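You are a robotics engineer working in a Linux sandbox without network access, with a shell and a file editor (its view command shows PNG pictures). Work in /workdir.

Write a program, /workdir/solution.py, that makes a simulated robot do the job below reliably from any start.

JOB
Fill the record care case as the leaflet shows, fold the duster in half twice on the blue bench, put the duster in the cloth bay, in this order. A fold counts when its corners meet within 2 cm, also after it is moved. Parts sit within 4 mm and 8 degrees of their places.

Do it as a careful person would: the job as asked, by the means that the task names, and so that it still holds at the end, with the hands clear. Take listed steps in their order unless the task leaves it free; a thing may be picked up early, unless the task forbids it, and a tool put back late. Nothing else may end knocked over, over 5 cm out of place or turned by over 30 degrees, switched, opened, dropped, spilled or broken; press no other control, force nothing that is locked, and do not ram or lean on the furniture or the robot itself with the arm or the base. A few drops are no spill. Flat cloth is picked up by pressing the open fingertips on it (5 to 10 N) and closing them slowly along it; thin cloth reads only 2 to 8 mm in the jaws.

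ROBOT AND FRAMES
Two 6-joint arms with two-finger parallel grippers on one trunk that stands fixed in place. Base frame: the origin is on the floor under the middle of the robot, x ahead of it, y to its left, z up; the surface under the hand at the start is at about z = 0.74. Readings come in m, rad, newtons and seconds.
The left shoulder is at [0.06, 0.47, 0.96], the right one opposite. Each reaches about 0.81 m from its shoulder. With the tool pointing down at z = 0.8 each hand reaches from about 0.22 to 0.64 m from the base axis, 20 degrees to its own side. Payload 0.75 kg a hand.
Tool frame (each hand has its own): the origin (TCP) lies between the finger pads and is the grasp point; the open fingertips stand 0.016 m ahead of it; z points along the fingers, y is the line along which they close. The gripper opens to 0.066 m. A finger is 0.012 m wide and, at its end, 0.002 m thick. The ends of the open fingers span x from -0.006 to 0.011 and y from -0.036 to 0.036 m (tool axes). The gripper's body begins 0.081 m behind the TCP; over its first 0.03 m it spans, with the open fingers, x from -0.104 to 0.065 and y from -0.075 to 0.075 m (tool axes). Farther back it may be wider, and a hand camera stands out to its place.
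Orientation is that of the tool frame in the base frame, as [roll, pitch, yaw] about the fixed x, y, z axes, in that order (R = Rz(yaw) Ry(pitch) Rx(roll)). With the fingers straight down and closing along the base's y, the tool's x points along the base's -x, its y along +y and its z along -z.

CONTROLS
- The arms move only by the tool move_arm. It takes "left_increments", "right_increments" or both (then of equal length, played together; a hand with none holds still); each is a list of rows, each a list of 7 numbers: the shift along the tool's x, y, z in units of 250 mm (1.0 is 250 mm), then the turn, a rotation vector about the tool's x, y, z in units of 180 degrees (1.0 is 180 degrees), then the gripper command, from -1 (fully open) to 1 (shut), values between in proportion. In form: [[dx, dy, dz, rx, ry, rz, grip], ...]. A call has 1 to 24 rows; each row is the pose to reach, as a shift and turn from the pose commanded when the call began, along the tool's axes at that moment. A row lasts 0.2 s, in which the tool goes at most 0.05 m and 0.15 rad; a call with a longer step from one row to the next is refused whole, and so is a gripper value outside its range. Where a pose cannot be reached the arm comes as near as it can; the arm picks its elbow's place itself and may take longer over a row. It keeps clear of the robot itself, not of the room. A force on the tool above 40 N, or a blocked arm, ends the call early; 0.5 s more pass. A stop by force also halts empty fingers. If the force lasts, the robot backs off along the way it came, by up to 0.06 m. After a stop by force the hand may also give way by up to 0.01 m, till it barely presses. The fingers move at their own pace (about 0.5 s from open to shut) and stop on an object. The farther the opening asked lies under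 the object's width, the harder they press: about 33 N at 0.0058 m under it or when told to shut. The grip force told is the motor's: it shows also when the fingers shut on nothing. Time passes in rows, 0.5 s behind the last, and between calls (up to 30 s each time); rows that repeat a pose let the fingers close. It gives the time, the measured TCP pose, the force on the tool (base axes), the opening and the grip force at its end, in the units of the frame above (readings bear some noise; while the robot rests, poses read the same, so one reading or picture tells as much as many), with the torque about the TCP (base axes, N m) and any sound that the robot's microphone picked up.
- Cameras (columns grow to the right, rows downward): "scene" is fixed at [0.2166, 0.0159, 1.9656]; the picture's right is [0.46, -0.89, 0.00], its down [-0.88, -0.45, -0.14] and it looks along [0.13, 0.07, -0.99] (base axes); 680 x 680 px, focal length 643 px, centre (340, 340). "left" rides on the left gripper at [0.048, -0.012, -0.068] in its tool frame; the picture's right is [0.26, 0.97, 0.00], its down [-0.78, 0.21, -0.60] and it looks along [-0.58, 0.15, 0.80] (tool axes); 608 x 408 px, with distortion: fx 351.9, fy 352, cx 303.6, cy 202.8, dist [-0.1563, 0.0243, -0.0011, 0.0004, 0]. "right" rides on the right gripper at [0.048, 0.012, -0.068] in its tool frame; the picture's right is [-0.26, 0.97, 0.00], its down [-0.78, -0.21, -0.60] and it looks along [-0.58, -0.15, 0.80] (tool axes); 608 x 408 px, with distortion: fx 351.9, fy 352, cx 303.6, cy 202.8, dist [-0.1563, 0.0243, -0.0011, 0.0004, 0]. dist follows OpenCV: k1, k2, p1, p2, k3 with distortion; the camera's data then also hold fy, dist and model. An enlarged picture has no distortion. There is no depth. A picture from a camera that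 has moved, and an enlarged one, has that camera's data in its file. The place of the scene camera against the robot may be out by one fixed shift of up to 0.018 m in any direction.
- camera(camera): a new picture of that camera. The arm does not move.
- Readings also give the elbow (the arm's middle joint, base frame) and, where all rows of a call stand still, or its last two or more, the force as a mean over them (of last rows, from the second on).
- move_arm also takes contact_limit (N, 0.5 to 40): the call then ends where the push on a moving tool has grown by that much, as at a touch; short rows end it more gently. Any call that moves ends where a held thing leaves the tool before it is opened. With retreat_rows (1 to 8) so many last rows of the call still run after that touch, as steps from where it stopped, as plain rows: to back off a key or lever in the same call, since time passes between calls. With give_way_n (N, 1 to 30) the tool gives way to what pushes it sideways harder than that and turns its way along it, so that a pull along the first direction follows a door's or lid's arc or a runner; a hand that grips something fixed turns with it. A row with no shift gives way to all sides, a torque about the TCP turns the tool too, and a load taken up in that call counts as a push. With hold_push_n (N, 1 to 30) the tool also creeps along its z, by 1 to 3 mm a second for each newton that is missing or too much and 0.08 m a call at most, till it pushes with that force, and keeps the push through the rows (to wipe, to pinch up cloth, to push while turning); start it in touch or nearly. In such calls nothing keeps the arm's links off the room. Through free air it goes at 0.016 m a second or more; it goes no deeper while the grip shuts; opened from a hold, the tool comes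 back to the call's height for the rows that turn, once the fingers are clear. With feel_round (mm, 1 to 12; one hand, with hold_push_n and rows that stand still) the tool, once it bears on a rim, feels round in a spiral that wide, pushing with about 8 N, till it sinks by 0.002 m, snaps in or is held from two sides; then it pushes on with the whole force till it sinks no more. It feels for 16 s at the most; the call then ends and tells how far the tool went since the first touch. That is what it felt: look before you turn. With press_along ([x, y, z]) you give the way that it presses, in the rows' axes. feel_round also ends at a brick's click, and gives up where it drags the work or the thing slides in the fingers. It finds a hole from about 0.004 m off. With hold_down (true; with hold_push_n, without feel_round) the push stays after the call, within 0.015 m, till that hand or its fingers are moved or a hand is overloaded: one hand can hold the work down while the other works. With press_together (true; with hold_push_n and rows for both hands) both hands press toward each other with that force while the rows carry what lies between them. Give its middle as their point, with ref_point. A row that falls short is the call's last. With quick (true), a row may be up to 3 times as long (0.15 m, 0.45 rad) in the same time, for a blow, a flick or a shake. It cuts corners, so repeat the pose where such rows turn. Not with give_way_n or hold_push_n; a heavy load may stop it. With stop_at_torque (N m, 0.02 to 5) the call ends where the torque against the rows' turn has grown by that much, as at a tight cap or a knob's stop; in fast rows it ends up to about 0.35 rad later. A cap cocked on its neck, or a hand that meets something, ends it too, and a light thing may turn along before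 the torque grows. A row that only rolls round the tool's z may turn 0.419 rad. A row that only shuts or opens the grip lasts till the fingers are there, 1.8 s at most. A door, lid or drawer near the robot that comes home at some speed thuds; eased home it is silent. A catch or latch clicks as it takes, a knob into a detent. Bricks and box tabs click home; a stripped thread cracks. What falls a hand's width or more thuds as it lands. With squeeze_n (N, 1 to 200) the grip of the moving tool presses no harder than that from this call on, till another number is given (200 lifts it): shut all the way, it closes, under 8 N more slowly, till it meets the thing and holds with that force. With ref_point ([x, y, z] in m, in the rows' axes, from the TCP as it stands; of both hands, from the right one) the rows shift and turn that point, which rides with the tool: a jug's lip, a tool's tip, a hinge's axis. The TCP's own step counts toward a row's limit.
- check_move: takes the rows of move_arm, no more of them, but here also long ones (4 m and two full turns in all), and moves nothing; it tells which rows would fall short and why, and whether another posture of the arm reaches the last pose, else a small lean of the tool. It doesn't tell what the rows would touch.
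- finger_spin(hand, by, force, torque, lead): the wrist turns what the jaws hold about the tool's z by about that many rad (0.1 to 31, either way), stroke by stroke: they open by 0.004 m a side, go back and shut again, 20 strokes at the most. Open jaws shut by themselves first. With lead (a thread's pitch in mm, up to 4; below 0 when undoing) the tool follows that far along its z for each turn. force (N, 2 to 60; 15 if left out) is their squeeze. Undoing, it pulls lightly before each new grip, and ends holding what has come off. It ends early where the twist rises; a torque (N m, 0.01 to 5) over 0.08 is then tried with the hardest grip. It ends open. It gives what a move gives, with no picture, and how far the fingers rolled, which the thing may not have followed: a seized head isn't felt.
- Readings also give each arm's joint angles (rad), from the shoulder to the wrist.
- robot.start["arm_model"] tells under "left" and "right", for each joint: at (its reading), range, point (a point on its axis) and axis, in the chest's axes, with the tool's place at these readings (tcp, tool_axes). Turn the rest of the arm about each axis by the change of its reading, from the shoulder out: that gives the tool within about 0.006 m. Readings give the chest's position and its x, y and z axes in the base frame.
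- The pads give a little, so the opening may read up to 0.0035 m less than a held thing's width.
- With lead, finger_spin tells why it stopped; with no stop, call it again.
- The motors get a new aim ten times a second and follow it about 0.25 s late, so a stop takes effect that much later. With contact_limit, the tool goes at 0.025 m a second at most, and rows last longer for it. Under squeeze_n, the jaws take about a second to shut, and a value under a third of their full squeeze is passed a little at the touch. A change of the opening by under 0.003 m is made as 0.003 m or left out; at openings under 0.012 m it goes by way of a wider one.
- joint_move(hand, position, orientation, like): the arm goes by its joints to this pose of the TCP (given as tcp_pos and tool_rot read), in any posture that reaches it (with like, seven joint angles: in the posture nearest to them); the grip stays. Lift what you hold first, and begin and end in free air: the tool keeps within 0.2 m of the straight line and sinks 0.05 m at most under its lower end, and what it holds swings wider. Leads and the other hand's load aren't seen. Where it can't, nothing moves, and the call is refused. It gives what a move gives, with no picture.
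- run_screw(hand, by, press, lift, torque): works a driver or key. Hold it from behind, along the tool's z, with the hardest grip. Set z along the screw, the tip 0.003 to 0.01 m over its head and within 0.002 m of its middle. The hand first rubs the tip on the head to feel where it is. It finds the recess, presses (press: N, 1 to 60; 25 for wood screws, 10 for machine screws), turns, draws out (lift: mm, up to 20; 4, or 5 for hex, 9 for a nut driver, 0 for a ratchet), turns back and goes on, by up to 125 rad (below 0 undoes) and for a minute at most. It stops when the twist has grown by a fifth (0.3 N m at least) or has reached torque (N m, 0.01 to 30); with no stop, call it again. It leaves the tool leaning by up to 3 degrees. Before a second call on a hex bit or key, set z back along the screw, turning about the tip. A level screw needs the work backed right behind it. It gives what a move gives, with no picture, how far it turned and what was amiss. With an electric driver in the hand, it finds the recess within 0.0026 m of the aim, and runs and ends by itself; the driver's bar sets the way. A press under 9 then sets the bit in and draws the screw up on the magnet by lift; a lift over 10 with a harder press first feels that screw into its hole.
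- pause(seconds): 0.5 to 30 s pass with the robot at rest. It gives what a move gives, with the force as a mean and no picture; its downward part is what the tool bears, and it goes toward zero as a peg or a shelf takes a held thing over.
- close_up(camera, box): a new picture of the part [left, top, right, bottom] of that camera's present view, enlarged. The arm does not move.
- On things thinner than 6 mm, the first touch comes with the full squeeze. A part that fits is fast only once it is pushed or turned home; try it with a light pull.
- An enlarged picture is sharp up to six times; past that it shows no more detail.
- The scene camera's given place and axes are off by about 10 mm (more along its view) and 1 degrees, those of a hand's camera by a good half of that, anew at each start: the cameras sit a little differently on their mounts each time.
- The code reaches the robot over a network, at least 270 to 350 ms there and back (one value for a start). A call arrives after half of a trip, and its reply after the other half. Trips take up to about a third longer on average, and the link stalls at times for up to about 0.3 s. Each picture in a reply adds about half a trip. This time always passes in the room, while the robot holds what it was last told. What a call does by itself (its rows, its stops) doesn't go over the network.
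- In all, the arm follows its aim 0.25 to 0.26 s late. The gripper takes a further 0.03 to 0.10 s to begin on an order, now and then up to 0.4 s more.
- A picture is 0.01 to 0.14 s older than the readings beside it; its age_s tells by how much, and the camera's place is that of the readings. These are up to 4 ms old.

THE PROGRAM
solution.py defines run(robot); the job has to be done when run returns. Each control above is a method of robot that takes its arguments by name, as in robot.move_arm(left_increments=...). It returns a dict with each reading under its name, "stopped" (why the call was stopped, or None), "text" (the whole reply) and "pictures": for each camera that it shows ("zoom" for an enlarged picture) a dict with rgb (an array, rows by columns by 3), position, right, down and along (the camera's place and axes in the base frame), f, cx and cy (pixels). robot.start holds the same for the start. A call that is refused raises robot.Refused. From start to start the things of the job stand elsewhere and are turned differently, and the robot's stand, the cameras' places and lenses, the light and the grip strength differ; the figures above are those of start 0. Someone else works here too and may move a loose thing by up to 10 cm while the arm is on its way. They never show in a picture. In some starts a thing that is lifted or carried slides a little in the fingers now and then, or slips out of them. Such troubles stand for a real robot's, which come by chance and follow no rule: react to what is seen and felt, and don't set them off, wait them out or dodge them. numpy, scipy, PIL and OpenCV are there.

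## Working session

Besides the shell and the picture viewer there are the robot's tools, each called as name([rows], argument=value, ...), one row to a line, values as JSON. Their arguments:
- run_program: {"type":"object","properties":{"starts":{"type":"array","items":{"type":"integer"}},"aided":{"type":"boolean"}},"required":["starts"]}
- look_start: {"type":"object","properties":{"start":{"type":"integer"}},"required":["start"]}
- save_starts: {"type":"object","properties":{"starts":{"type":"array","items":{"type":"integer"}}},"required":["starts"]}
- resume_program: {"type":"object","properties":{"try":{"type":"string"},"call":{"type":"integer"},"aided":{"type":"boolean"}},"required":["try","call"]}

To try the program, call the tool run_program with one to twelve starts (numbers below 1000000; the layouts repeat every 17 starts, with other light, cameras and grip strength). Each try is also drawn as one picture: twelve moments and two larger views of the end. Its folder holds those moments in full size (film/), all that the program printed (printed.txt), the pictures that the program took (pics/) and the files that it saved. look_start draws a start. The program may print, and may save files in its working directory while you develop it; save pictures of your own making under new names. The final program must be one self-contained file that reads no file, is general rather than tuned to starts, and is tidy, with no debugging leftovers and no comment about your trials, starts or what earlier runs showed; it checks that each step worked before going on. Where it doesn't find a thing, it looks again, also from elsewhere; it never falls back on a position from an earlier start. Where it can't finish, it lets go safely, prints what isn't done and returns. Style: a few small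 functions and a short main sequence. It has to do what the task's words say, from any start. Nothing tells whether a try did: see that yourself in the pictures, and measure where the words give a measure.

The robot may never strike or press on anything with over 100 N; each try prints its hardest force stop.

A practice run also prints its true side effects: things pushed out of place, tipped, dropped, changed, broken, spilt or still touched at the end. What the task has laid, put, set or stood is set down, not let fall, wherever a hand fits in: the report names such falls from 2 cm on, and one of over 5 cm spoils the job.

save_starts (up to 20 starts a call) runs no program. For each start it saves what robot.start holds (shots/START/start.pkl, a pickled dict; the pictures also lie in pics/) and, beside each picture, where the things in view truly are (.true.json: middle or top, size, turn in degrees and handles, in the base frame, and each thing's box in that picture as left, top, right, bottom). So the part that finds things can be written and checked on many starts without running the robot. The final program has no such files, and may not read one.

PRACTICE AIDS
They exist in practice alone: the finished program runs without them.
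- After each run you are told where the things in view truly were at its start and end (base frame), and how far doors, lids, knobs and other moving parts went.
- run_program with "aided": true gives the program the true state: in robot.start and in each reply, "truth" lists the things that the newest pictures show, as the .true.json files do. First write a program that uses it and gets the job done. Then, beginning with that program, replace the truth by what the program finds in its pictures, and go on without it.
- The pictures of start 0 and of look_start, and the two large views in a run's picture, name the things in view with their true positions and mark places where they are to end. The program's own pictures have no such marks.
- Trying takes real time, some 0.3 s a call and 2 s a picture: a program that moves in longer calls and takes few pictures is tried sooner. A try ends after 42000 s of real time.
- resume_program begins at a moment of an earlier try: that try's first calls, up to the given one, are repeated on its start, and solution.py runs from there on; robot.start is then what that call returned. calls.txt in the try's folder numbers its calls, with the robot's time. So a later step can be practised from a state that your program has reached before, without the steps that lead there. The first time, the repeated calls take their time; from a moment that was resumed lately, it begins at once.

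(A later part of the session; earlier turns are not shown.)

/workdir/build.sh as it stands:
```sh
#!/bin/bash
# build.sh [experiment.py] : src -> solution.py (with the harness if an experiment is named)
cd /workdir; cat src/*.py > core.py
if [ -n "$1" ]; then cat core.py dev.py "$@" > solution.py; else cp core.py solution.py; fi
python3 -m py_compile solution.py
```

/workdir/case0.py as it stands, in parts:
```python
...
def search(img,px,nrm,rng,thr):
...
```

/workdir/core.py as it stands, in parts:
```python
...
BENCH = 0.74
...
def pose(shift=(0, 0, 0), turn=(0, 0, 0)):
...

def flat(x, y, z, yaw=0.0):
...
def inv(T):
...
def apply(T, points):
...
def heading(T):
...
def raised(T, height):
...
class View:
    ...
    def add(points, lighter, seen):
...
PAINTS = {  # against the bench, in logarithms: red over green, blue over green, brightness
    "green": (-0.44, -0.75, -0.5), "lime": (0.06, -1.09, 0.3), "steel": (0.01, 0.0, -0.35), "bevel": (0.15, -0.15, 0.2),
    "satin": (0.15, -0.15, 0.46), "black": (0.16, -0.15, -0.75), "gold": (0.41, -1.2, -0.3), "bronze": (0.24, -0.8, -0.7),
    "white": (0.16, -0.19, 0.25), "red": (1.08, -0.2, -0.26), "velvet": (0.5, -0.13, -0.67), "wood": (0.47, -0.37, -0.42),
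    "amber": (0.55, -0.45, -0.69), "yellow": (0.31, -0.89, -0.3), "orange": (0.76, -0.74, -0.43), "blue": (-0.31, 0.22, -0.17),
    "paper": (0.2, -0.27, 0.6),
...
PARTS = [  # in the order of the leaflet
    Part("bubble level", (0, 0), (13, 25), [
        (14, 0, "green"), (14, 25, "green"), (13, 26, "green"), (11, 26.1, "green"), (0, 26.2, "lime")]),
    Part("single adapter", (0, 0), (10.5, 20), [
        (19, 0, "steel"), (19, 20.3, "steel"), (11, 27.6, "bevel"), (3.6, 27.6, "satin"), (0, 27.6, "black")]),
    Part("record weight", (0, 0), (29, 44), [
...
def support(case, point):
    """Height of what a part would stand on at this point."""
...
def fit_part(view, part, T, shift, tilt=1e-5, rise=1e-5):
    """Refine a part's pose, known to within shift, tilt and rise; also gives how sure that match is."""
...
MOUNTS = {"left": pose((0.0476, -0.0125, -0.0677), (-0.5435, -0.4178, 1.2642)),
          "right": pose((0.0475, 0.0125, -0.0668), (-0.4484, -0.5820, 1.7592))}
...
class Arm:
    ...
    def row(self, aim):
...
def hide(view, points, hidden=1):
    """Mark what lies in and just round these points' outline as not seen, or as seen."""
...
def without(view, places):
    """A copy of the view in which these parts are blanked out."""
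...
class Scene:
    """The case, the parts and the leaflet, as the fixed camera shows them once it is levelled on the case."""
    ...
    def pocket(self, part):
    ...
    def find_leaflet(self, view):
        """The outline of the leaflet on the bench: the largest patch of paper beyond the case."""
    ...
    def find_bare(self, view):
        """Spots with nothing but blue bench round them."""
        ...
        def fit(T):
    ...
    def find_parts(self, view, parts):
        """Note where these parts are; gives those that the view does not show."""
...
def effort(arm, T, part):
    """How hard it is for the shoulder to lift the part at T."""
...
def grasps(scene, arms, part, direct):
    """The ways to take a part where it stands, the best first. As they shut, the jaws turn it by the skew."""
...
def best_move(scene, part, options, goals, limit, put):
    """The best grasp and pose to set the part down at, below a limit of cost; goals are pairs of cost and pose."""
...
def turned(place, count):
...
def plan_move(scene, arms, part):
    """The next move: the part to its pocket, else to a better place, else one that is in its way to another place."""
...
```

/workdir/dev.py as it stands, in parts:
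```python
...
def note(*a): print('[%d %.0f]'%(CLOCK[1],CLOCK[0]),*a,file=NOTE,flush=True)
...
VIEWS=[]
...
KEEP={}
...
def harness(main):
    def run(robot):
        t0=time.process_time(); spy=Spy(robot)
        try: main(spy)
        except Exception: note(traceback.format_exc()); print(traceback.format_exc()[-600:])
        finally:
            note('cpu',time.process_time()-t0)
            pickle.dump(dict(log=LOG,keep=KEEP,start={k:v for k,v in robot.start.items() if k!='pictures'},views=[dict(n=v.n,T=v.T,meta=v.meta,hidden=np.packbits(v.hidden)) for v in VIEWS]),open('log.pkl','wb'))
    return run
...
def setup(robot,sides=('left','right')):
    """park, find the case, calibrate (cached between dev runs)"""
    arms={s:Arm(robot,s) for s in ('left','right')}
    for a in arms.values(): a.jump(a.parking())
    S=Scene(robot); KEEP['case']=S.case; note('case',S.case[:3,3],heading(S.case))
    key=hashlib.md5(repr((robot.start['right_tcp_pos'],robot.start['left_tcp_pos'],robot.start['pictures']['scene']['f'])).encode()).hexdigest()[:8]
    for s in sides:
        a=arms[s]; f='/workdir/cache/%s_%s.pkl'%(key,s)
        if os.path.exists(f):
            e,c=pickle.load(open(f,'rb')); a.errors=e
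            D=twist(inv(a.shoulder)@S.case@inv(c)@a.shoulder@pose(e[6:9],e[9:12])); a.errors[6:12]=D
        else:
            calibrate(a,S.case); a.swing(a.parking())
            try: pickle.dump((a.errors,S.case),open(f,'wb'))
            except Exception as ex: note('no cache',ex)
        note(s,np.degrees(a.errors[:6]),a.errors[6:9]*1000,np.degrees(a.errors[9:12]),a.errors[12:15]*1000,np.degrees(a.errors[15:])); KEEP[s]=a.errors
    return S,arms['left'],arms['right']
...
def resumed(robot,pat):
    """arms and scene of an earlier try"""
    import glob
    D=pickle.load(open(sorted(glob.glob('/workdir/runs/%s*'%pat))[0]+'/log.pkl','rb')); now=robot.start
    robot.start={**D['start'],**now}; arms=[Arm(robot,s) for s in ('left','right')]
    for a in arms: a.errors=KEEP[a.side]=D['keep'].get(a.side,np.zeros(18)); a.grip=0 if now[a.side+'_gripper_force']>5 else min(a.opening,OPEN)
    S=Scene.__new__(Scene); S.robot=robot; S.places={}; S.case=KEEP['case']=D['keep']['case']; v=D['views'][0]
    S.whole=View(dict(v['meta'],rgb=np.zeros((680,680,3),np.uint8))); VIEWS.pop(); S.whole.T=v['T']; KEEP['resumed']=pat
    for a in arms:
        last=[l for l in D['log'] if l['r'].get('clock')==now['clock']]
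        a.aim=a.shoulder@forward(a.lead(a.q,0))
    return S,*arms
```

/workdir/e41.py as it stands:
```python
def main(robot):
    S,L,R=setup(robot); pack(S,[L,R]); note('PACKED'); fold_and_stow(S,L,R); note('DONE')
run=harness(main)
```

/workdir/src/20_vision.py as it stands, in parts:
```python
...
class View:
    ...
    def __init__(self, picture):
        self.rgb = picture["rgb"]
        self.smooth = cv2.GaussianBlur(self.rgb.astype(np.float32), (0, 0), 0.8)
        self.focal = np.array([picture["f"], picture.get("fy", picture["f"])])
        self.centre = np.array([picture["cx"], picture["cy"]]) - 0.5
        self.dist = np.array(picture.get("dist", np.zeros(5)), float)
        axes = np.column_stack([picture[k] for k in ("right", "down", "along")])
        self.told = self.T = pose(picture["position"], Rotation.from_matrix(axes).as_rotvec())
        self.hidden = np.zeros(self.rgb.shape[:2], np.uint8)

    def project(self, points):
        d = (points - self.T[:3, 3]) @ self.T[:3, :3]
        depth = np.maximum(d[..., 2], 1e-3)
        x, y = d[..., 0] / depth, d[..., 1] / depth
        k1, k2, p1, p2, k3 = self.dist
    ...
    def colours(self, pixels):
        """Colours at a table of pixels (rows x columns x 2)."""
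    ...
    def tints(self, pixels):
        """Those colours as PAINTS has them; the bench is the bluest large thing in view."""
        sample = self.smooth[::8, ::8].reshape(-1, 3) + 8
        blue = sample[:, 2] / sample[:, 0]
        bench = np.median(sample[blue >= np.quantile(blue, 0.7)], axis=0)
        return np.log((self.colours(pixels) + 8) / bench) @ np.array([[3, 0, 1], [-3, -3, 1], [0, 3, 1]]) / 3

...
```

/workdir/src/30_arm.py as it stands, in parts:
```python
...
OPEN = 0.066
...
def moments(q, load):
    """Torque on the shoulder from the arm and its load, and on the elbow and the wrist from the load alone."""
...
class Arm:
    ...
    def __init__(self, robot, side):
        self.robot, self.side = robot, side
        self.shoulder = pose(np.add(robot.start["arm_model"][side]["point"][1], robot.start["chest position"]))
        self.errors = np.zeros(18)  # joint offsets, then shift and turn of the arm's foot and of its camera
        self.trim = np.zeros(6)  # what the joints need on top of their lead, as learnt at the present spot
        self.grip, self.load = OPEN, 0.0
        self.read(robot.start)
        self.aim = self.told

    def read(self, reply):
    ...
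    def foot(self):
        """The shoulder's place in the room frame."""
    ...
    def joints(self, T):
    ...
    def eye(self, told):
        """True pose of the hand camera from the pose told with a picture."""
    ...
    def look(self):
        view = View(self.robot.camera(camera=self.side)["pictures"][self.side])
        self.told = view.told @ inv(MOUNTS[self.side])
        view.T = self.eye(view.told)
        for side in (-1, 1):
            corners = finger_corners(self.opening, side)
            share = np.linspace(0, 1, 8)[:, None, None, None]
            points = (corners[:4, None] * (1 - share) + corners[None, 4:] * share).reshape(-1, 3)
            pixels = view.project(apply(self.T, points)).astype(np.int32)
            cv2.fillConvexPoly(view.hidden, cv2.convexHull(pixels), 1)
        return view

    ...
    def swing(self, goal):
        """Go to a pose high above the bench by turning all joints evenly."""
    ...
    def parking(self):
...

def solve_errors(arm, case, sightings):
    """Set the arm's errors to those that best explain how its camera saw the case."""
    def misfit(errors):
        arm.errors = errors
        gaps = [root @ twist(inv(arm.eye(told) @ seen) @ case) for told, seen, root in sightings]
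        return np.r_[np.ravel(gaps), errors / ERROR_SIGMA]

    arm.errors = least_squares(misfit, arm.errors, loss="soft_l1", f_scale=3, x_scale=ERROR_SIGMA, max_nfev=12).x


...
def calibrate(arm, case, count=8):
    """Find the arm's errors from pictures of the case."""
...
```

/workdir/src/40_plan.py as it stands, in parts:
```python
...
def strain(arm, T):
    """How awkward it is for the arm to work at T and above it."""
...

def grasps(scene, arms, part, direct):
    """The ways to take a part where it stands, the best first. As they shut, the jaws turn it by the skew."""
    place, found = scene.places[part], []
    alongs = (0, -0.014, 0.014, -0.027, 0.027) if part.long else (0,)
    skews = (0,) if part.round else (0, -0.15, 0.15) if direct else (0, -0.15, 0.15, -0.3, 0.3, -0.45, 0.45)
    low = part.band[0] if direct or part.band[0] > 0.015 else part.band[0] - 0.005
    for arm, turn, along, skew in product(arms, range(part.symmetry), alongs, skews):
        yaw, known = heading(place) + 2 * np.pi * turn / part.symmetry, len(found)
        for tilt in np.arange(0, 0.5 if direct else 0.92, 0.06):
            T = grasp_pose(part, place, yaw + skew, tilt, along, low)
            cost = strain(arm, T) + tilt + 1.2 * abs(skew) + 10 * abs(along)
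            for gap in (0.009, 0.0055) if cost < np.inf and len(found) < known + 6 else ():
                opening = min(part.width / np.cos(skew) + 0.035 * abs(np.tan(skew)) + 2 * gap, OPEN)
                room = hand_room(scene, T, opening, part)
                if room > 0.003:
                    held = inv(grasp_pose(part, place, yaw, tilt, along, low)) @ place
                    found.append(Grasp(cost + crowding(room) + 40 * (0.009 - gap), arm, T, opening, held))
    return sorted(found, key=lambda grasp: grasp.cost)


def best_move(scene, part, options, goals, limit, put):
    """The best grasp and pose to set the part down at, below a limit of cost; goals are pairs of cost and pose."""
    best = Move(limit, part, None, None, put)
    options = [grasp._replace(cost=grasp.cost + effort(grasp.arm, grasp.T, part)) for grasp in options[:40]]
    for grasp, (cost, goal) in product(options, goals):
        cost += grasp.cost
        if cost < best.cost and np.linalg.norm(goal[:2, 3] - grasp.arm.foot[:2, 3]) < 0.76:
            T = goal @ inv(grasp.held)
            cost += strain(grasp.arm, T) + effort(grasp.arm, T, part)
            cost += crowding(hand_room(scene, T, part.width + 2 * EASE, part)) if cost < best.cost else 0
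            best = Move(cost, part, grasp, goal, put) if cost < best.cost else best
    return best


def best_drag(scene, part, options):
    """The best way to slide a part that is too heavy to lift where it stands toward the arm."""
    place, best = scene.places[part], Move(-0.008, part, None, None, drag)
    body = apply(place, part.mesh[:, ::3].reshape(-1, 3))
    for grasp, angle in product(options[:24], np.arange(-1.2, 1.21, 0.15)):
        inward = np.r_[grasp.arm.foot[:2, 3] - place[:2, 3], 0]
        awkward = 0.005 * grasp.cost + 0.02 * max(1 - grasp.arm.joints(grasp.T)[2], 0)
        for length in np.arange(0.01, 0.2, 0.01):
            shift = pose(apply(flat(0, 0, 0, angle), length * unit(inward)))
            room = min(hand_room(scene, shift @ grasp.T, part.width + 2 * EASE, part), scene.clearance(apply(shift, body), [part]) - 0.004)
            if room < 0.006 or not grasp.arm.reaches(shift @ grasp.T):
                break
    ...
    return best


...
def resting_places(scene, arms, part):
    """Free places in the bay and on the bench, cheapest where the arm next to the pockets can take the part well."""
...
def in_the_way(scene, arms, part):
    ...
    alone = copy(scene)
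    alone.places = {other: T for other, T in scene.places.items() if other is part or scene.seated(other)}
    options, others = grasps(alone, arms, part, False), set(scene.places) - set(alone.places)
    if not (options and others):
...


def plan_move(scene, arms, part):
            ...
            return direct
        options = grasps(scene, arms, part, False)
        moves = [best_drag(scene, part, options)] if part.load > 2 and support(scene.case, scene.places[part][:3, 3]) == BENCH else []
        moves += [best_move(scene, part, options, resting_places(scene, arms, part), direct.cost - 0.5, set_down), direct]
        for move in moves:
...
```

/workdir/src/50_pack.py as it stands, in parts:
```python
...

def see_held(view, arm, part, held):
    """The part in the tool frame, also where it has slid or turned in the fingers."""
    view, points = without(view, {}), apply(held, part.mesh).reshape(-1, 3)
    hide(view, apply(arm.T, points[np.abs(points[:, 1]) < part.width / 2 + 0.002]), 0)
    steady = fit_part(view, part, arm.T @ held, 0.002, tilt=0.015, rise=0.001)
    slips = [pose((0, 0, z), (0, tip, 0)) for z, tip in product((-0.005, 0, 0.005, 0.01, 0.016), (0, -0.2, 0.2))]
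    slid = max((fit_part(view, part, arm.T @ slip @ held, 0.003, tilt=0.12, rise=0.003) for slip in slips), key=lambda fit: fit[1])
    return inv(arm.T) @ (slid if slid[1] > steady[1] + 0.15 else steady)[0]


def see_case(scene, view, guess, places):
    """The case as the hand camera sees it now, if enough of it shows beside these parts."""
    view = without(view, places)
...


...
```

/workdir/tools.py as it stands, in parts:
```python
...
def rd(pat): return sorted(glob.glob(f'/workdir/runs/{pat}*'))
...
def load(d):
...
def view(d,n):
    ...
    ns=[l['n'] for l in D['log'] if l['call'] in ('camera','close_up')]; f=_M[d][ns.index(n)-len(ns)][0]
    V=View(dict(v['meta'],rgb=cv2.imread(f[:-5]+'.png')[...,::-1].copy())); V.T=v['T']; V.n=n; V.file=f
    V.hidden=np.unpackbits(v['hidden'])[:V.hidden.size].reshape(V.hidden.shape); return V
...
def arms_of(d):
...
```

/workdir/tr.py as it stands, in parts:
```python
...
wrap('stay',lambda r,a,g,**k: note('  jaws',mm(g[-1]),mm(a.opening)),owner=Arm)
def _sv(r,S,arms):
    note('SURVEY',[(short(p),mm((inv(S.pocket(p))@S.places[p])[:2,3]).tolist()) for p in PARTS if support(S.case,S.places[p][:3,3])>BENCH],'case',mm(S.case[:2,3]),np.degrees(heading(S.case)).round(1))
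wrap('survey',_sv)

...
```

```bash
cd /workdir && python3 - <<'EOF'
p='src/20_vision.py'; s=open(p).read()
s=s.replace('''        self.hidden = np.zeros(self.rgb.shape[:2], np.uint8)

''','''        self.hidden = np.zeros(self.rgb.shape[:2], np.uint8)
        sample = self.smooth[::8, ::8].reshape(-1, 3) + 8
        blue = sample[:, 2] / sample[:, 0]
        self.bench = np.median(sample[blue >= np.quantile(blue, 0.7)], axis=0)  # the bluest large thing in a wide view

''',1)
s=s.replace('''        """Those colours as PAINTS has them; the bench is the bluest large thing in view."""
        sample = self.smooth[::8, ::8].reshape(-1, 3) + 8
        blue = sample[:, 2] / sample[:, 0]
        bench = np.median(sample[blue >= np.quantile(blue, 0.7)], axis=0)
        return np.log((self.colours(pixels) + 8) / bench)''','''        """Those colours against that of the bench, as PAINTS has them."""
        return np.log((self.colours(pixels) + 8) / self.bench)''')
open(p,'w').write(s)
p='src/30_arm.py'; s=open(p).read()
s=s.replace('''        self.grip, self.load = OPEN, 0.0
''','''        self.bench = None  # the bench's colour in its camera
        self.grip, self.load = OPEN, 0.0
''')
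s=s.replace('''        view.T = self.eye(view.told)
        for side in''','''        view.T, view.bench = self.eye(view.told), view.bench if self.bench is None else self.bench
        for side in''')
s=s.replace('''    solve_errors(arm, case, sightings)
''','''    solve_errors(arm, case, sightings)
''')
s=s.rstrip('\n')+'''
    arm.bench = np.median([view.bench for view in views], axis=0)
'''
open(p,'w').write(s)
s=open('dev.py').read()
a=s.index("    key=hashlib"); b=s.index("        note(s,np.degrees")
s=s[:a]+'''    for s in sides:
        a=arms[s]; calibrate(a,S.case); a.swing(a.parking()); KEEP[s+'_bench']=a.bench
'''+s[b:]
s=s.replace("a.errors=KEEP[a.side]=D['keep'].get(a.side,np.zeros(18));","a.bench=KEEP[a.side+'_bench']=D['keep'].get(a.side+'_bench'); a.errors=KEEP[a.side]=D['keep'].get(a.side,np.zeros(18));")
s=s.replace("views=[dict(n=v.n,T=v.T,","views=[dict(n=v.n,T=v.T,bench=v.bench,")
open('dev.py','w').write(s)
s=open('tools.py').read()
s=s.replace("V.n=n; V.file=f","V.n=n; V.file=f; V.bench=v.get('bench',V.bench)")
s+='''
def scene_at(d,n):
    """the scene as surveyed from the last zoom up to call n"""
    D=load(d); S=Scene.__new__(Scene); S.case=D['keep']['case']; S.places={}; S.whole=view(d,D['views'][0]['n'])
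    if 'places' in D['keep']:
        k=max(k for k in D['keep']['places'] if k<=n); S.case,pl=D['keep']['places'][k]; S.places={p:pl[p.name] for p in PARTS if p.name in pl}; V=view(d,k)
    else:
        V=view(d,[v['n'] for v in D['views'] if v['n']<=n and v['meta']['f']>700][-1]); S.leaflet=None; S.find_leaflet(V); S.find_parts(V,PARTS)
    S.find_leaflet(V); S.find_bare(V); return S,V
'''
open('tools.py','w').write(s)
s=open('tr.py').read()
s=s.replace("def _sv(r,S,arms):\n","def _sv(r,S,arms):\n    KEEP.setdefault('places',{})[[v.n for v in VIEWS if v.meta['f']>700][-1]]=(S.case,{p.name:T for p,T in S.places.items()})\n")
open('tr.py','w').write(s)
EOF
./build.sh tr.py trc.py e41.py; cat > t26.py <<'EOF'
from tools import *
d=rd('067_start12')[0]; L,R=arms_of(d); S,V=scene_at(d,90); p=PARTS[2]; print(V.n,S.places[p][:3,3],R.foot[:3,3])
g=grasps(S,[L,R],p,True); print(len(g),[(x.arm.side[0],round(x.cost,2),round(effort(x.arm,x.T,p),2),moments(x.arm.joints(x.T)+x.arm.errors[:6],p.load)[1].round(2)) for x in g[:8]])
m=best_move(S,p,g,[(0,T) for T in turned(S.pocket(p),24)],np.inf,insert); print(m.cost)
m=plan_move(S,[L,R],p); print(m.part.name,m.put.__name__,m.cost)
cv2.imwrite('v/a.png',V.rgb[...,::-1])
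EOF
python3 t26.py | sed 's/np.float64//g'; grep -A12 "PLAN rw" runs/067_start12/notes.txt | cut -c1-200
```

```text
90 [ 0.5307 -0.1653  0.74  ] [ 0.0358 -0.4679  0.959 ]
120 [('r', (0.14), inf, (11.31)), ('r', (0.15), inf, (11.28)), ('r', (0.15), inf, (11.27)), ('r', (0.16), inf, (11.43)), ('r', (0.16), inf, (11.43)), ('r', (0.16), inf, (11.28)), ('r', (0.16), inf, (11.45)), ('r', (0.16), inf, (11.3))]
inf
record weight drag -0.01672257464845317
[75 180] PLAN rw drag right cost -0.12 tilt 44.7 at [615.9 -57.9] to [ 533.1 -170.7  740. ] q [ 37.  40.  97. -92.  17. 106.]
[78 191]  see_part [ 1.3 -0.4  0.5] m 1.44 TRUE-ERR [2.0, -0.7, 0.5]
[79 194]   lower [-0.4 -0.1  0.3] z 67.3 F [-2.3 -1.5 -0.6]
[80 197]   lower [ 0.6 -1.9  0.7] z 48.9 F [-3.7 -3.5 -1. ]
[81 200]   lower [-0.   0.4  2.3] z 50.4 F [-0.2 -1.8  0.1]
[82 202]   jaws 0 26.5
[84 212]   move [-0.1  4.4  0.6] z 52.8 F [ 4.1  3.5 -5.9]
[86 215]   jaws 34.0 34.4
[87 217]   move [-1.   0.7 -3. ] z 84.9 F [-0.8 -0.3 -1. ]
[90 225] SURVEY [('bl', [-0.4, 0.8]), ('sa', [-0.3, 0.1])] case [ 385.5 -150.8] 0.2
[90 225] PLAN rb set_down left cost 1.61 tilt 27.5 at [557.1  77.6] to [385.2 -66.8 746. ] q [-58.  54.  63.  -1.  35.   4.]
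[93 236]  see_part [-1.3 -0.8  0.4] m 1.47 TRUE-ERR [1.0, 0.0, 0.2]
[94 239]   lower [0.1 0.2 0.8] z 51.6 F [-8.6  5.1 -0.9]
```

```bash
cd /workdir && awk '/PLAN ssp/,/PLAN rb/' runs/067_start8/notes.txt | cut -c1-150 | tail -32; python3 fin.py 067
```

```text
[128 322]  see_part [-0.9 -0.4 -0.2] m 1.31 TRUE-ERR [0.7, 0.1, -0.3]
[129 325]   lower [-0.2 -0.2  0.4] z 50.9 F [20.   5.1 -1. ]
[130 328]   lower [-0.2 -0.1 -0.9] z 28.1 F [16.7  3.4 -3.2]
[131 330]   jaws 0 30.0
[134 341]  held [1.3 9.9 0.9] tilt 23.2 m 1.57 open 0.03 TRUE-ERR [4.8, -0.2, -1.2] prior [1.2, 0.9, -0.8]
[134 341]  case [0.4 0.2 0.5] tilt 0.1 share 0.92
[135 345]   lower [0.  0.7 0.9] z 50.6 F [ 2.5  2.4 -0.5]
[136 348]   lower [ 0.7  1.3 -0.3] z 49.4 F [-0.6 -0.1 -0.3]
[137 350]   lower [-0.9 -0.1 -0.4] z 49.4 F [-0.3 -0.9 -2. ]
[138 354]   lower [ 0.4 -0.2  5.7] z 45.9 F [-3.6  0.5 13. ]
[138 354] SINK False
[139 356]   move [ 0.8 -0.2  0.7] z 58.4 F [-0.2  0.1 -1.1]
[140 356]  held [0.  0.2 0.3] tilt 0.4 m 1.19 open 0.0298 TRUE-ERR [4.2, -0.8, -3.1] prior [4.1, -0.8, -3.4]
[140 356]  case [ 0.1  0.2 -0.5] tilt 0.1 share 0.72
[141 359]   lower [ 0.7 -1.1 -0.6] z 48.3 F [-1.  -0.1 -2.7]
[142 362]   lower [-1.3  0.1 -0.2] z 48.7 F [-4.  -3.5 -1.2]
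[143 364]   lower [ 2.1  0.3 -0. ] z 48.8 F [-0.7 -0.1 -2. ]
[144 368]   lower [0.8 0.  6.8] z 46.2 F [ 1.7  3.1 14.6]
[144 368] SINK False
[145 370]   move [-0.1  0.6  1.7] z 58.6 F [ 1.6  1.2 -0.8]
[146 370]  held [-0.1  0.1  0.3] tilt 0.6 m 1.23 open 0.0296 TRUE-ERR [3.6, -0.8, -2.5] prior [3.6, -0.8, -2.7]
[146 370]  case [-0.2 -0.1  0.1] tilt 0.1 share 0.77
[147 373]   lower [-0.6 -0.5  0.1] z 48.7 F [-0.6 -2.4 -2.8]
[148 375]   lower [1.  1.  1.1] z 49.7 F [ 2.   2.  -2.6]
[149 378]   lower [-1.  -0.2 -1.8] z 46.8 F [ 3.9  4.2 -2.9]
[150 381]   lower [0.5 0.9 0.4] z 39.5 F [ 1.   0.2 -2.8]
[151 383]   lower [0.6 0.5 2.9] z 38.4 F [0.7 1.8 1. ]
[151 383] SINK True
[153 387]   jaws 35.4 35.3
[154 389]   move [0.3 0.1 0.9] z 74.5 F [ 0.9  2.3 -1.1]
[157 397] SURVEY [('bl', [-0.1, -0.9]), ('sa', [-0.2, -0.3]), ('rw', [1.0, -0.3]), ('ssp', [-0.9, 0.8])] case [ 414.7 -153.5] 0.3
[157 397] PLAN rb set_down left cost 2.00 tilt 34.4 at [581.5  10.9] to [414.2 -69.5 746. ] q [-65.  55.  64.  35.  42. -69.]
start10 case [ 0.399 -0.155] -90.0 packed
start11 case [ 0.4   -0.155] -90.0 packed
start12 case [ 0.4   -0.155] -90.0 [('record weight', [145.0, 34.0, -6.0], 0), ('spare stylus pod', [92.0, 210.0, 0.0], 0), ('record brush', [95.0, -213.0, -6.0], 0), ('stylus fluid bottle', [83.0, -205.0, -6.0], 0), ('stylus brush', [153.0, -201.0, -6.0], 0), ('wash bottle', [129.0, -192.0, -6.0], 0)]
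start7 case [ 0.401 -0.355] -90.0 packed
start8 case [ 0.4   -0.155] -90.0 [('spare stylus pod', [0.0, 0.0, 5.0], 31)]
start9 case [ 0.402 -0.155] -90.0 packed
```

```bash
cd /workdir && cat ov.py; python3 - <<'EOF'
from tools import *
D=load(rd('067_start8')[0])
for n,name,c,t,T in D['keep']['truth']:
    if 'pod' in name: print(n,t['tilt'],np.degrees(np.arccos(-T[2,2])).round(1),(apply(inv(T),c)*1000).round(1))
EOF
python3 ov.py 067_start8:134,140,157
```

```text
# ov.py RUN n,n,n [cols] : views with the fits made in them
from tools import *
import sys
P={p.name:p for p in PARTS}; ims=[]; lab=[]
for arg in sys.argv[1:]:
    pat,ns=arg.split(':'); d=rd(pat)[0]; D=load(d)
    for n in eval(ns+','):
        n=min(v['n'] for v in D['views'] if v['n']>=n); V=view(d,n); im=overlay(V,lambda e:(np.zeros((1,3)),np.ones((1,3))),np.eye(4))
        for m,name,T in D['keep'].get('fits',[]):
            if m==n: im=overlay(V,case_edges if name=='case' else P[name].edges,T,im,(0,255,0) if name!='case' else (255,0,255),r=14)
        ims.append(im[::-1,::-1] if im.shape[0]==408 else cv2.resize(im,(408,408),interpolation=cv2.INTER_AREA)); lab.append(n)
mont(ims,3 if len(ims)>4 else 2,'v/a.png',labels=lab,scale=0.8 if len(ims)>4 else 1)
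128 0 0.0 [ 2.7 -2.1 45.6]
134 0 0.1 [ 4.2 -0.3 10.9]
134 0 0.1 [ 4.2 -0.3 10.9]
140 24 22.9 [ 4.4  0.3 10.6]
140 24 22.9 [ 4.4  0.3 10.6]
146 24 23.1 [ 3.7  0.3 10.7]
146 24 23.1 [ 3.7  0.3 10.7]
```

View /workdir/v/a.png

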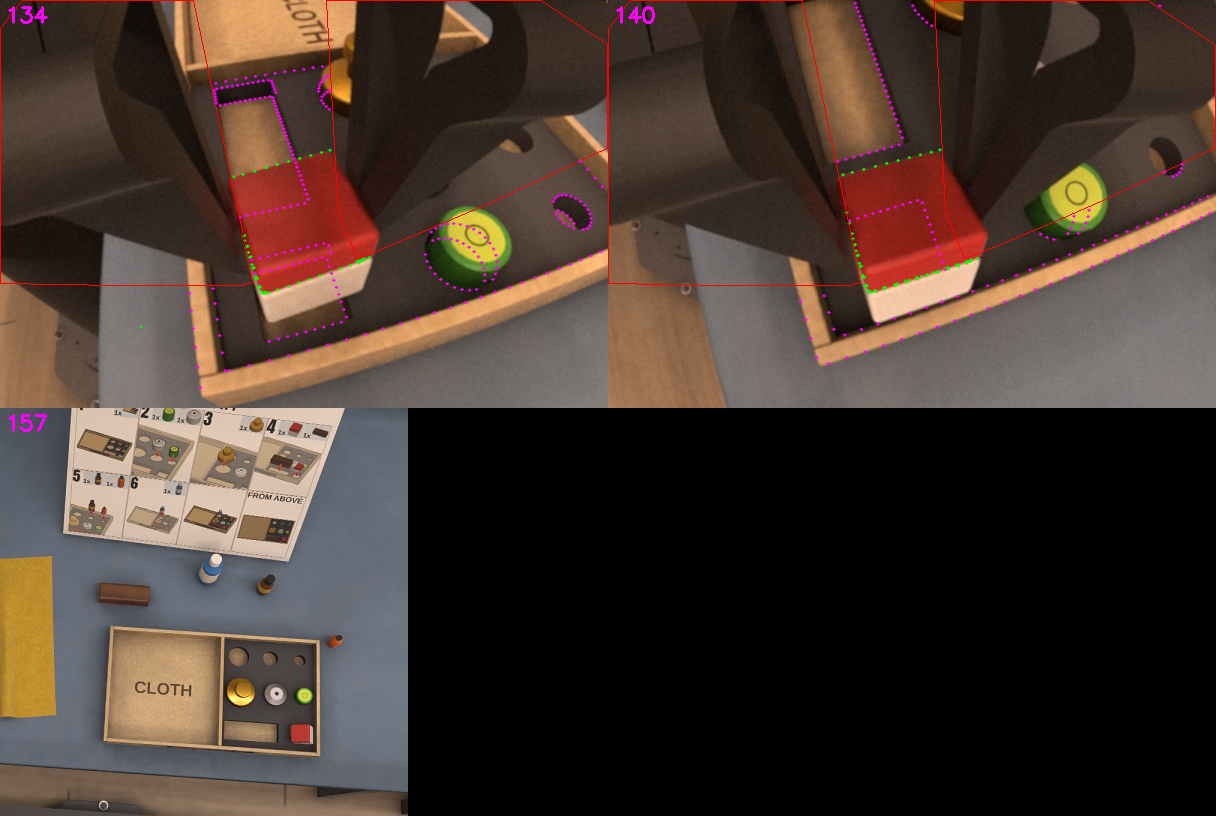

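```bash
cd /workdir; for d in runs/03[1-4]* runs/067*; do grep -h " held " $d/notes.txt | awk -v d=$(basename $d) '{print d, $0}'; done | python3 -c "
import sys,re,numpy as np
n=0
for l in sys.stdin:
    m=re.search(r'tilt (\S+) m (\S+).*TRUE-ERR (\[.*?\]) prior (\[.*?\])',l)
    if not m: continue
    n+=1; e,p=np.array(eval(m[3])),np.array(eval(m[4]))
    if np.linalg.norm(p)>3.5 or np.linalg.norm(e)>2.5 or float(m[1])>4: print(l.split()[0],l.split()[1],'tilt',m[1],'m',m[2],e,p)
print(n)
" | head -50
```

```text
032_start0 [209 tilt 7.6 m 0.96 [ 2.8 -1.   1.4] [ 2.9 -0.1  0.8]
032_start0 [216 tilt 7.9 m 0.96 [1.2 0.5 1.2] [ 2.3 -0.6  0.7]
032_start0 [286 tilt 7.4 m 1.16 [ 3.5 -2.5 -6.7] [-0.2 -0.1  0.4]
032_start0 [607 tilt 2.3 m 1.53 [ 1.2 -0.6 -0.5] [ 0.3 -0.8 16.9]
032_start0 [622 tilt 0.4 m 1.39 [ 1.2 -0.9  0.1] [-2.1 -0.4 15.4]
032_start0 [656 tilt 0.7 m 1.42 [ 1.3 -0.9 -0.4] [-0.5 -0.5  3.8]
032_start1 [127 tilt 6.8 m 0.93 [ 0.7 -0.1 -0.4] [ 1.3 -0.3 -0.4]
032_start1 [279 tilt 0.5 m 1.14 [ 1.2  0.6 -0. ] [ 0.3 -0.3 15.6]
032_start25 [78 tilt 6.5 m 1.05 [ 0.6  0.4 -1.2] [ 0.4  0.5 -0.3]
032_start25 [200 tilt 4.6 m 1.13 [-1.   0.5 -8.3] [ 1.5  0.5 -0.1]
032_start25 [204 tilt 8.5 m 1.18 [  5.9  -4.  -18.6] [-0.7  0.4 -9.3]
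034_start6 [226 tilt 0.7 m 1.34 [ 2.5 -0.5  0.2] [1.7 0.1 5.6]
067_start7 [139 tilt 6.6 m 1.20 [-0.1 -0.3  1.4] [ 0.6 -0.5  0.3]
067_start8 [134 tilt 23.2 m 1.57 [ 4.8 -0.2 -1.2] [ 1.2  0.9 -0.8]
067_start8 [140 tilt 0.4 m 1.19 [ 4.2 -0.8 -3.1] [ 4.1 -0.8 -3.4]
067_start8 [146 tilt 0.6 m 1.23 [ 3.6 -0.8 -2.5] [ 3.6 -0.8 -2.7]
234
```

```bash
cd /workdir && cat > t27.py <<'EOF'
from tools import *
for d in rd('03[1-4]')+rd('067'):
    D=load(d); fits={(n,name):T for n,name,T in D['keep'].get('fits',[])}; seen=set(); out=[]
    for n,name,c,t,T in D['keep'].get('truth',[]):
        if (n,name) in fits and (n,name) not in seen and t['tilt']>=3: seen.add((n,name)); out.append((n,''.join(w[0] for w in name.split()),t['tilt'],int(np.degrees(np.arccos(min(fits[n,name][2,2],1))))))
    if out: print(d[-11:],str(out).replace(' ','').replace("'",''))
EOF
python3 t27.py | cut -c1-400; python3 - <<'EOF'
from tools import *
D=load(rd('067_start8')[0]); print([t for n,name,c,t,T in D['keep']['truth'] if 'pod' in name][-1])
EOF
```

```text
/032_start0 [(169,ssp,3,0),(216,rb,8,7)]
/032_start1 [(152,ssp,3,0)]
032_start25 [(204,sb,4,8)]
/032_start7 [(141,ssp,3,0)]
/034_start0 [(124,ssp,4,0),(134,ssp,3,0)]
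067_start11 [(131,ssp,4,0)]
/067_start7 [(139,rb,8,6)]
/067_start8 [(140,ssp,24,0),(146,ssp,24,0)]
{'name': 'spare stylus pod', 'centre': [0.333, -0.31, 0.79], 'size': [0.03, 0.03, 0.032], 'yaw': 92.0, 'tilt': 24, 'foot_top_z': [0.769, 0.812]}
```

```bash
cd /workdir && python3 - <<'EOF'
p='src/50_pack.py'; s=open(p).read()
a=s.index('def see_held'); b=s.index('def see_case')
s=s[:a]+'''def see_held(view, arm, part, held):
    """The part in the tool frame, also where it has slid up or down in the fingers."""
    view, points = without(view, {}), apply(held, part.mesh).reshape(-1, 3)
    hide(view, apply(arm.T, points[np.abs(points[:, 1]) < part.width / 2 + 0.002]), 0)
    tilt = 0.06 if part.long else 0.015
    steady = fit_part(view, part, arm.T @ held, 0.002, tilt, rise=0.001)
    slides = [fit_part(view, part, raised(arm.T @ held, z), 0.0015, tilt, rise=0.003) for z in np.arange(-0.02, 0.01, 0.004)]
    slid = max(slides, key=lambda fit: fit[1])
    return inv(arm.T) @ (slid if slid[1] > steady[1] + 0.15 else steady)[0]


'''+s[b:]
open(p,'w').write(s)
EOF
./build.sh tr.py trc.py e41.py; cat > t28.py <<'EOF'
from tools import *
import re,sys,collections
P={p.name:p for p in PARTS}; rng=np.random.default_rng(0); res=collections.defaultdict(list)
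for d in rd(sys.argv[1]):
    D=load(d); A=dict(zip(('left','right'),arms_of(d))); fits={(n,name):T for n,name,T in D['keep']['fits']}
    helds={int(l[1:].split()[0]) for l in open(d+'/notes.txt') if ' held ' in l and 'REPLY' not in l}; seen=set(); bench={}
    cams={l['n']:l['kw'].get('camera') for l in D['log']}
    for side in A:
        bs=[]
        for v in [v for v in D['views'] if cams[v['n']]==side][:10]:
            V=view(d,v['n']); sample=V.smooth[::8,::8].reshape(-1,3)+8; blue=sample[:,2]/sample[:,0]; bs.append(np.median(sample[blue>=np.quantile(blue,0.9)],axis=0))
        bench[side]=np.median(bs,axis=0) if bs else None
    for n,name,c,t,T in D['keep']['truth']:
        if n not in helds or n in seen or t['tilt']>1: continue
        seen.add(n); p=P[name]; a=A[cams[n]]; V=view(d,n); V.bench=bench[a.side]; a.told=V.told@inv(MOUNTS[a.side])
        true=flat(*(c-p.middle),heading(fits[n,name])); row=[]
        for dz in (0,0.007,0.016):
            prior=pose(np.r_[rng.normal(0,0.0005,2),dz])@true; r=a.T@see_held(V,a,p,inv(a.T)@prior); e=(r-true)[:3,3]*1000; row.append([np.linalg.norm(e[:2]),abs(e[2])])
        res[name].append(row)
        if np.max(row)>3: print(d[-8:],n,name,np.round(row,1).tolist())
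for k,v in res.items(): print(k,len(v),np.median(v,axis=0).round(1).tolist(),np.max(v,axis=0).round(1).tolist())
EOF
time python3 t28.py 067
```

```text
Traceback (most recent call last):
  File "/workdir/t28.py", line 6, in <module>
    helds={int(l[1:].split()[0]) for l in open(d+'/notes.txt') if ' held ' in l and 'REPLY' not in l}; seen=set(); bench={}
           ~~~^^^^^^^^^^^^^^^^^^
ValueError: invalid literal for int() with base 10: 'raise'

real	0m10.883s
user	0m10.936s
sys	0m0.112s
```

```bash
cd /workdir && sed -i "s/if ' held ' in l and 'REPLY' not in l/if ']  held ' in l/" t28.py && time python3 t28.py 067 && python3 t28.py 034
```

```text
bubble level 6 [[1.0, 0.4], [0.9, 0.4], [1.0, 0.4]] [[1.3, 0.9], [1.3, 1.0], [1.3, 1.0]]
single adapter 8 [[0.7, 0.8], [0.7, 0.9], [0.7, 0.9]] [[1.0, 1.2], [0.9, 1.3], [0.9, 1.2]]
record weight 5 [[1.1, 0.1], [1.1, 0.2], [1.1, 0.1]] [[1.3, 0.5], [1.3, 0.5], [1.3, 0.5]]
spare stylus pod 7 [[0.6, 0.2], [0.6, 0.5], [0.6, 0.5]] [[1.8, 0.8], [1.8, 0.8], [1.8, 0.8]]
record brush 14 [[0.8, 0.9], [0.7, 0.9], [0.7, 1.0]] [[1.4, 1.1], [1.4, 1.8], [1.4, 1.8]]
stylus fluid bottle 7 [[0.7, 0.8], [0.7, 0.8], [0.7, 0.8]] [[1.5, 1.2], [1.5, 1.3], [1.5, 1.3]]
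stylus brush 8 [[1.2, 0.5], [1.0, 0.8], [1.1, 0.7]] [[2.2, 1.4], [2.2, 2.0], [2.2, 1.4]]
wash bottle 6 [[1.2, 0.6], [1.0, 0.9], [1.1, 0.7]] [[1.8, 1.9], [1.7, 1.9], [1.7, 1.9]]
bubble level 6 [[0.9, 0.5], [0.9, 0.6], [0.9, 0.5]] [[1.3, 0.7], [1.4, 0.8], [1.3, 0.7]]
single adapter 6 [[0.9, 0.7], [0.9, 0.7], [0.9, 0.7]] [[1.1, 1.4], [1.1, 1.4], [1.1, 1.4]]
record weight 6 [[0.6, 0.4], [0.6, 0.4], [0.6, 0.4]] [[1.5, 0.5], [1.5, 0.6], [1.5, 0.6]]
spare stylus pod 13 [[0.8, 0.6], [0.8, 0.7], [0.8, 0.7]] [[1.3, 1.2], [1.3, 1.2], [1.3, 1.2]]
record brush 12 [[0.7, 0.8], [0.7, 0.9], [0.7, 1.0]] [[1.4, 1.3], [1.4, 1.8], [1.4, 1.8]]
stylus fluid bottle 7 [[0.6, 0.7], [0.6, 0.8], [0.6, 0.8]] [[1.8, 1.1], [1.8, 1.1], [1.8, 1.2]]
stylus brush 7 [[0.7, 0.3], [0.7, 0.3], [0.9, 0.5]] [[1.3, 0.8], [1.3, 0.8], [1.2, 0.8]]
wash bottle 10 [[0.9, 0.4], [0.8, 0.5], [1.1, 0.4]] [[2.0, 1.2], [2.0, 2.0], [2.0, 1.3]]
real	0m22.180s
user	0m22.188s
sys	0m0.108s
```

```bash
cd /workdir && python3 - <<'EOF'
p='src/40_plan.py'; s=open(p).read()
s=s.replace('''def grasps(scene, arms, part, direct):
    """The ways to take a part where it stands, the best first. As they shut, the jaws turn it by the skew."""''','''def grasps(scene, arms, part, direct, lifting=True):
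    """The ways to take a part where it stands, the best first. As they shut, the jaws turn it by the skew."""''')
s=s.replace("cost = strain(arm, T) + tilt + 1.2 * abs(skew) + 10 * abs(along)","cost = strain(arm, T) + tilt + 1.2 * abs(skew) + 10 * abs(along) + (effort(arm, T, part) if lifting else 0)")
s=s.replace('''    options = [grasp._replace(cost=grasp.cost + effort(grasp.arm, grasp.T, part)) for grasp in options[:40]]
    for grasp, (cost, goal) in product(options, goals):''','''    for grasp, (cost, goal) in product(options[:40], goals):''')
s=s.replace("def best_drag(scene, part, options):","def best_drag(scene, arms, part):").replace("product(options[:24], np.arange(-1.2","product(grasps(scene, arms, part, False, False)[:24], np.arange(-1.2")
s=s.replace('''        options = grasps(scene, arms, part, False)
        moves = [best_drag(scene, part, options)] if part.load > 2 and support(scene.case, scene.places[part][:3, 3]) == BENCH else []
        moves += [best_move(scene, part, options, resting_places(scene, arms, part), direct.cost - 0.5, set_down), direct]''','''        moves = [best_drag(scene, arms, part)] if part.load > 2 and support(scene.case, scene.places[part][:3, 3]) == BENCH else []
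        moves += [best_move(scene, part, grasps(scene, arms, part, False), resting_places(scene, arms, part), direct.cost - 0.5, set_down), direct]''')
s=s.replace("options, others = grasps(alone, arms, part, False),","options, others = grasps(alone, arms, part, False, False),")
open(p,'w').write(s)
EOF
./build.sh tr.py trc.py e41.py; python3 t26.py | sed 's/np.float64//g'
```

```text
90 [ 0.5307 -0.1653  0.74  ] [ 0.0358 -0.4679  0.959 ]
54 [('r', (0.95), (0.62), (10.82)), ('r', (0.98), (0.64), (10.84)), ('r', (0.98), (0.65), (10.85)), ('r', (1.04), (0.77), (10.97)), ('r', (1.06), (0.79), (10.99)), ('r', (1.06), (0.78), (10.98)), ('r', (1.07), (0.72), (10.92)), ('r', (1.07), (0.74), (10.94))]
1.0102613794143163
record weight drag -0.01672257464845317
```

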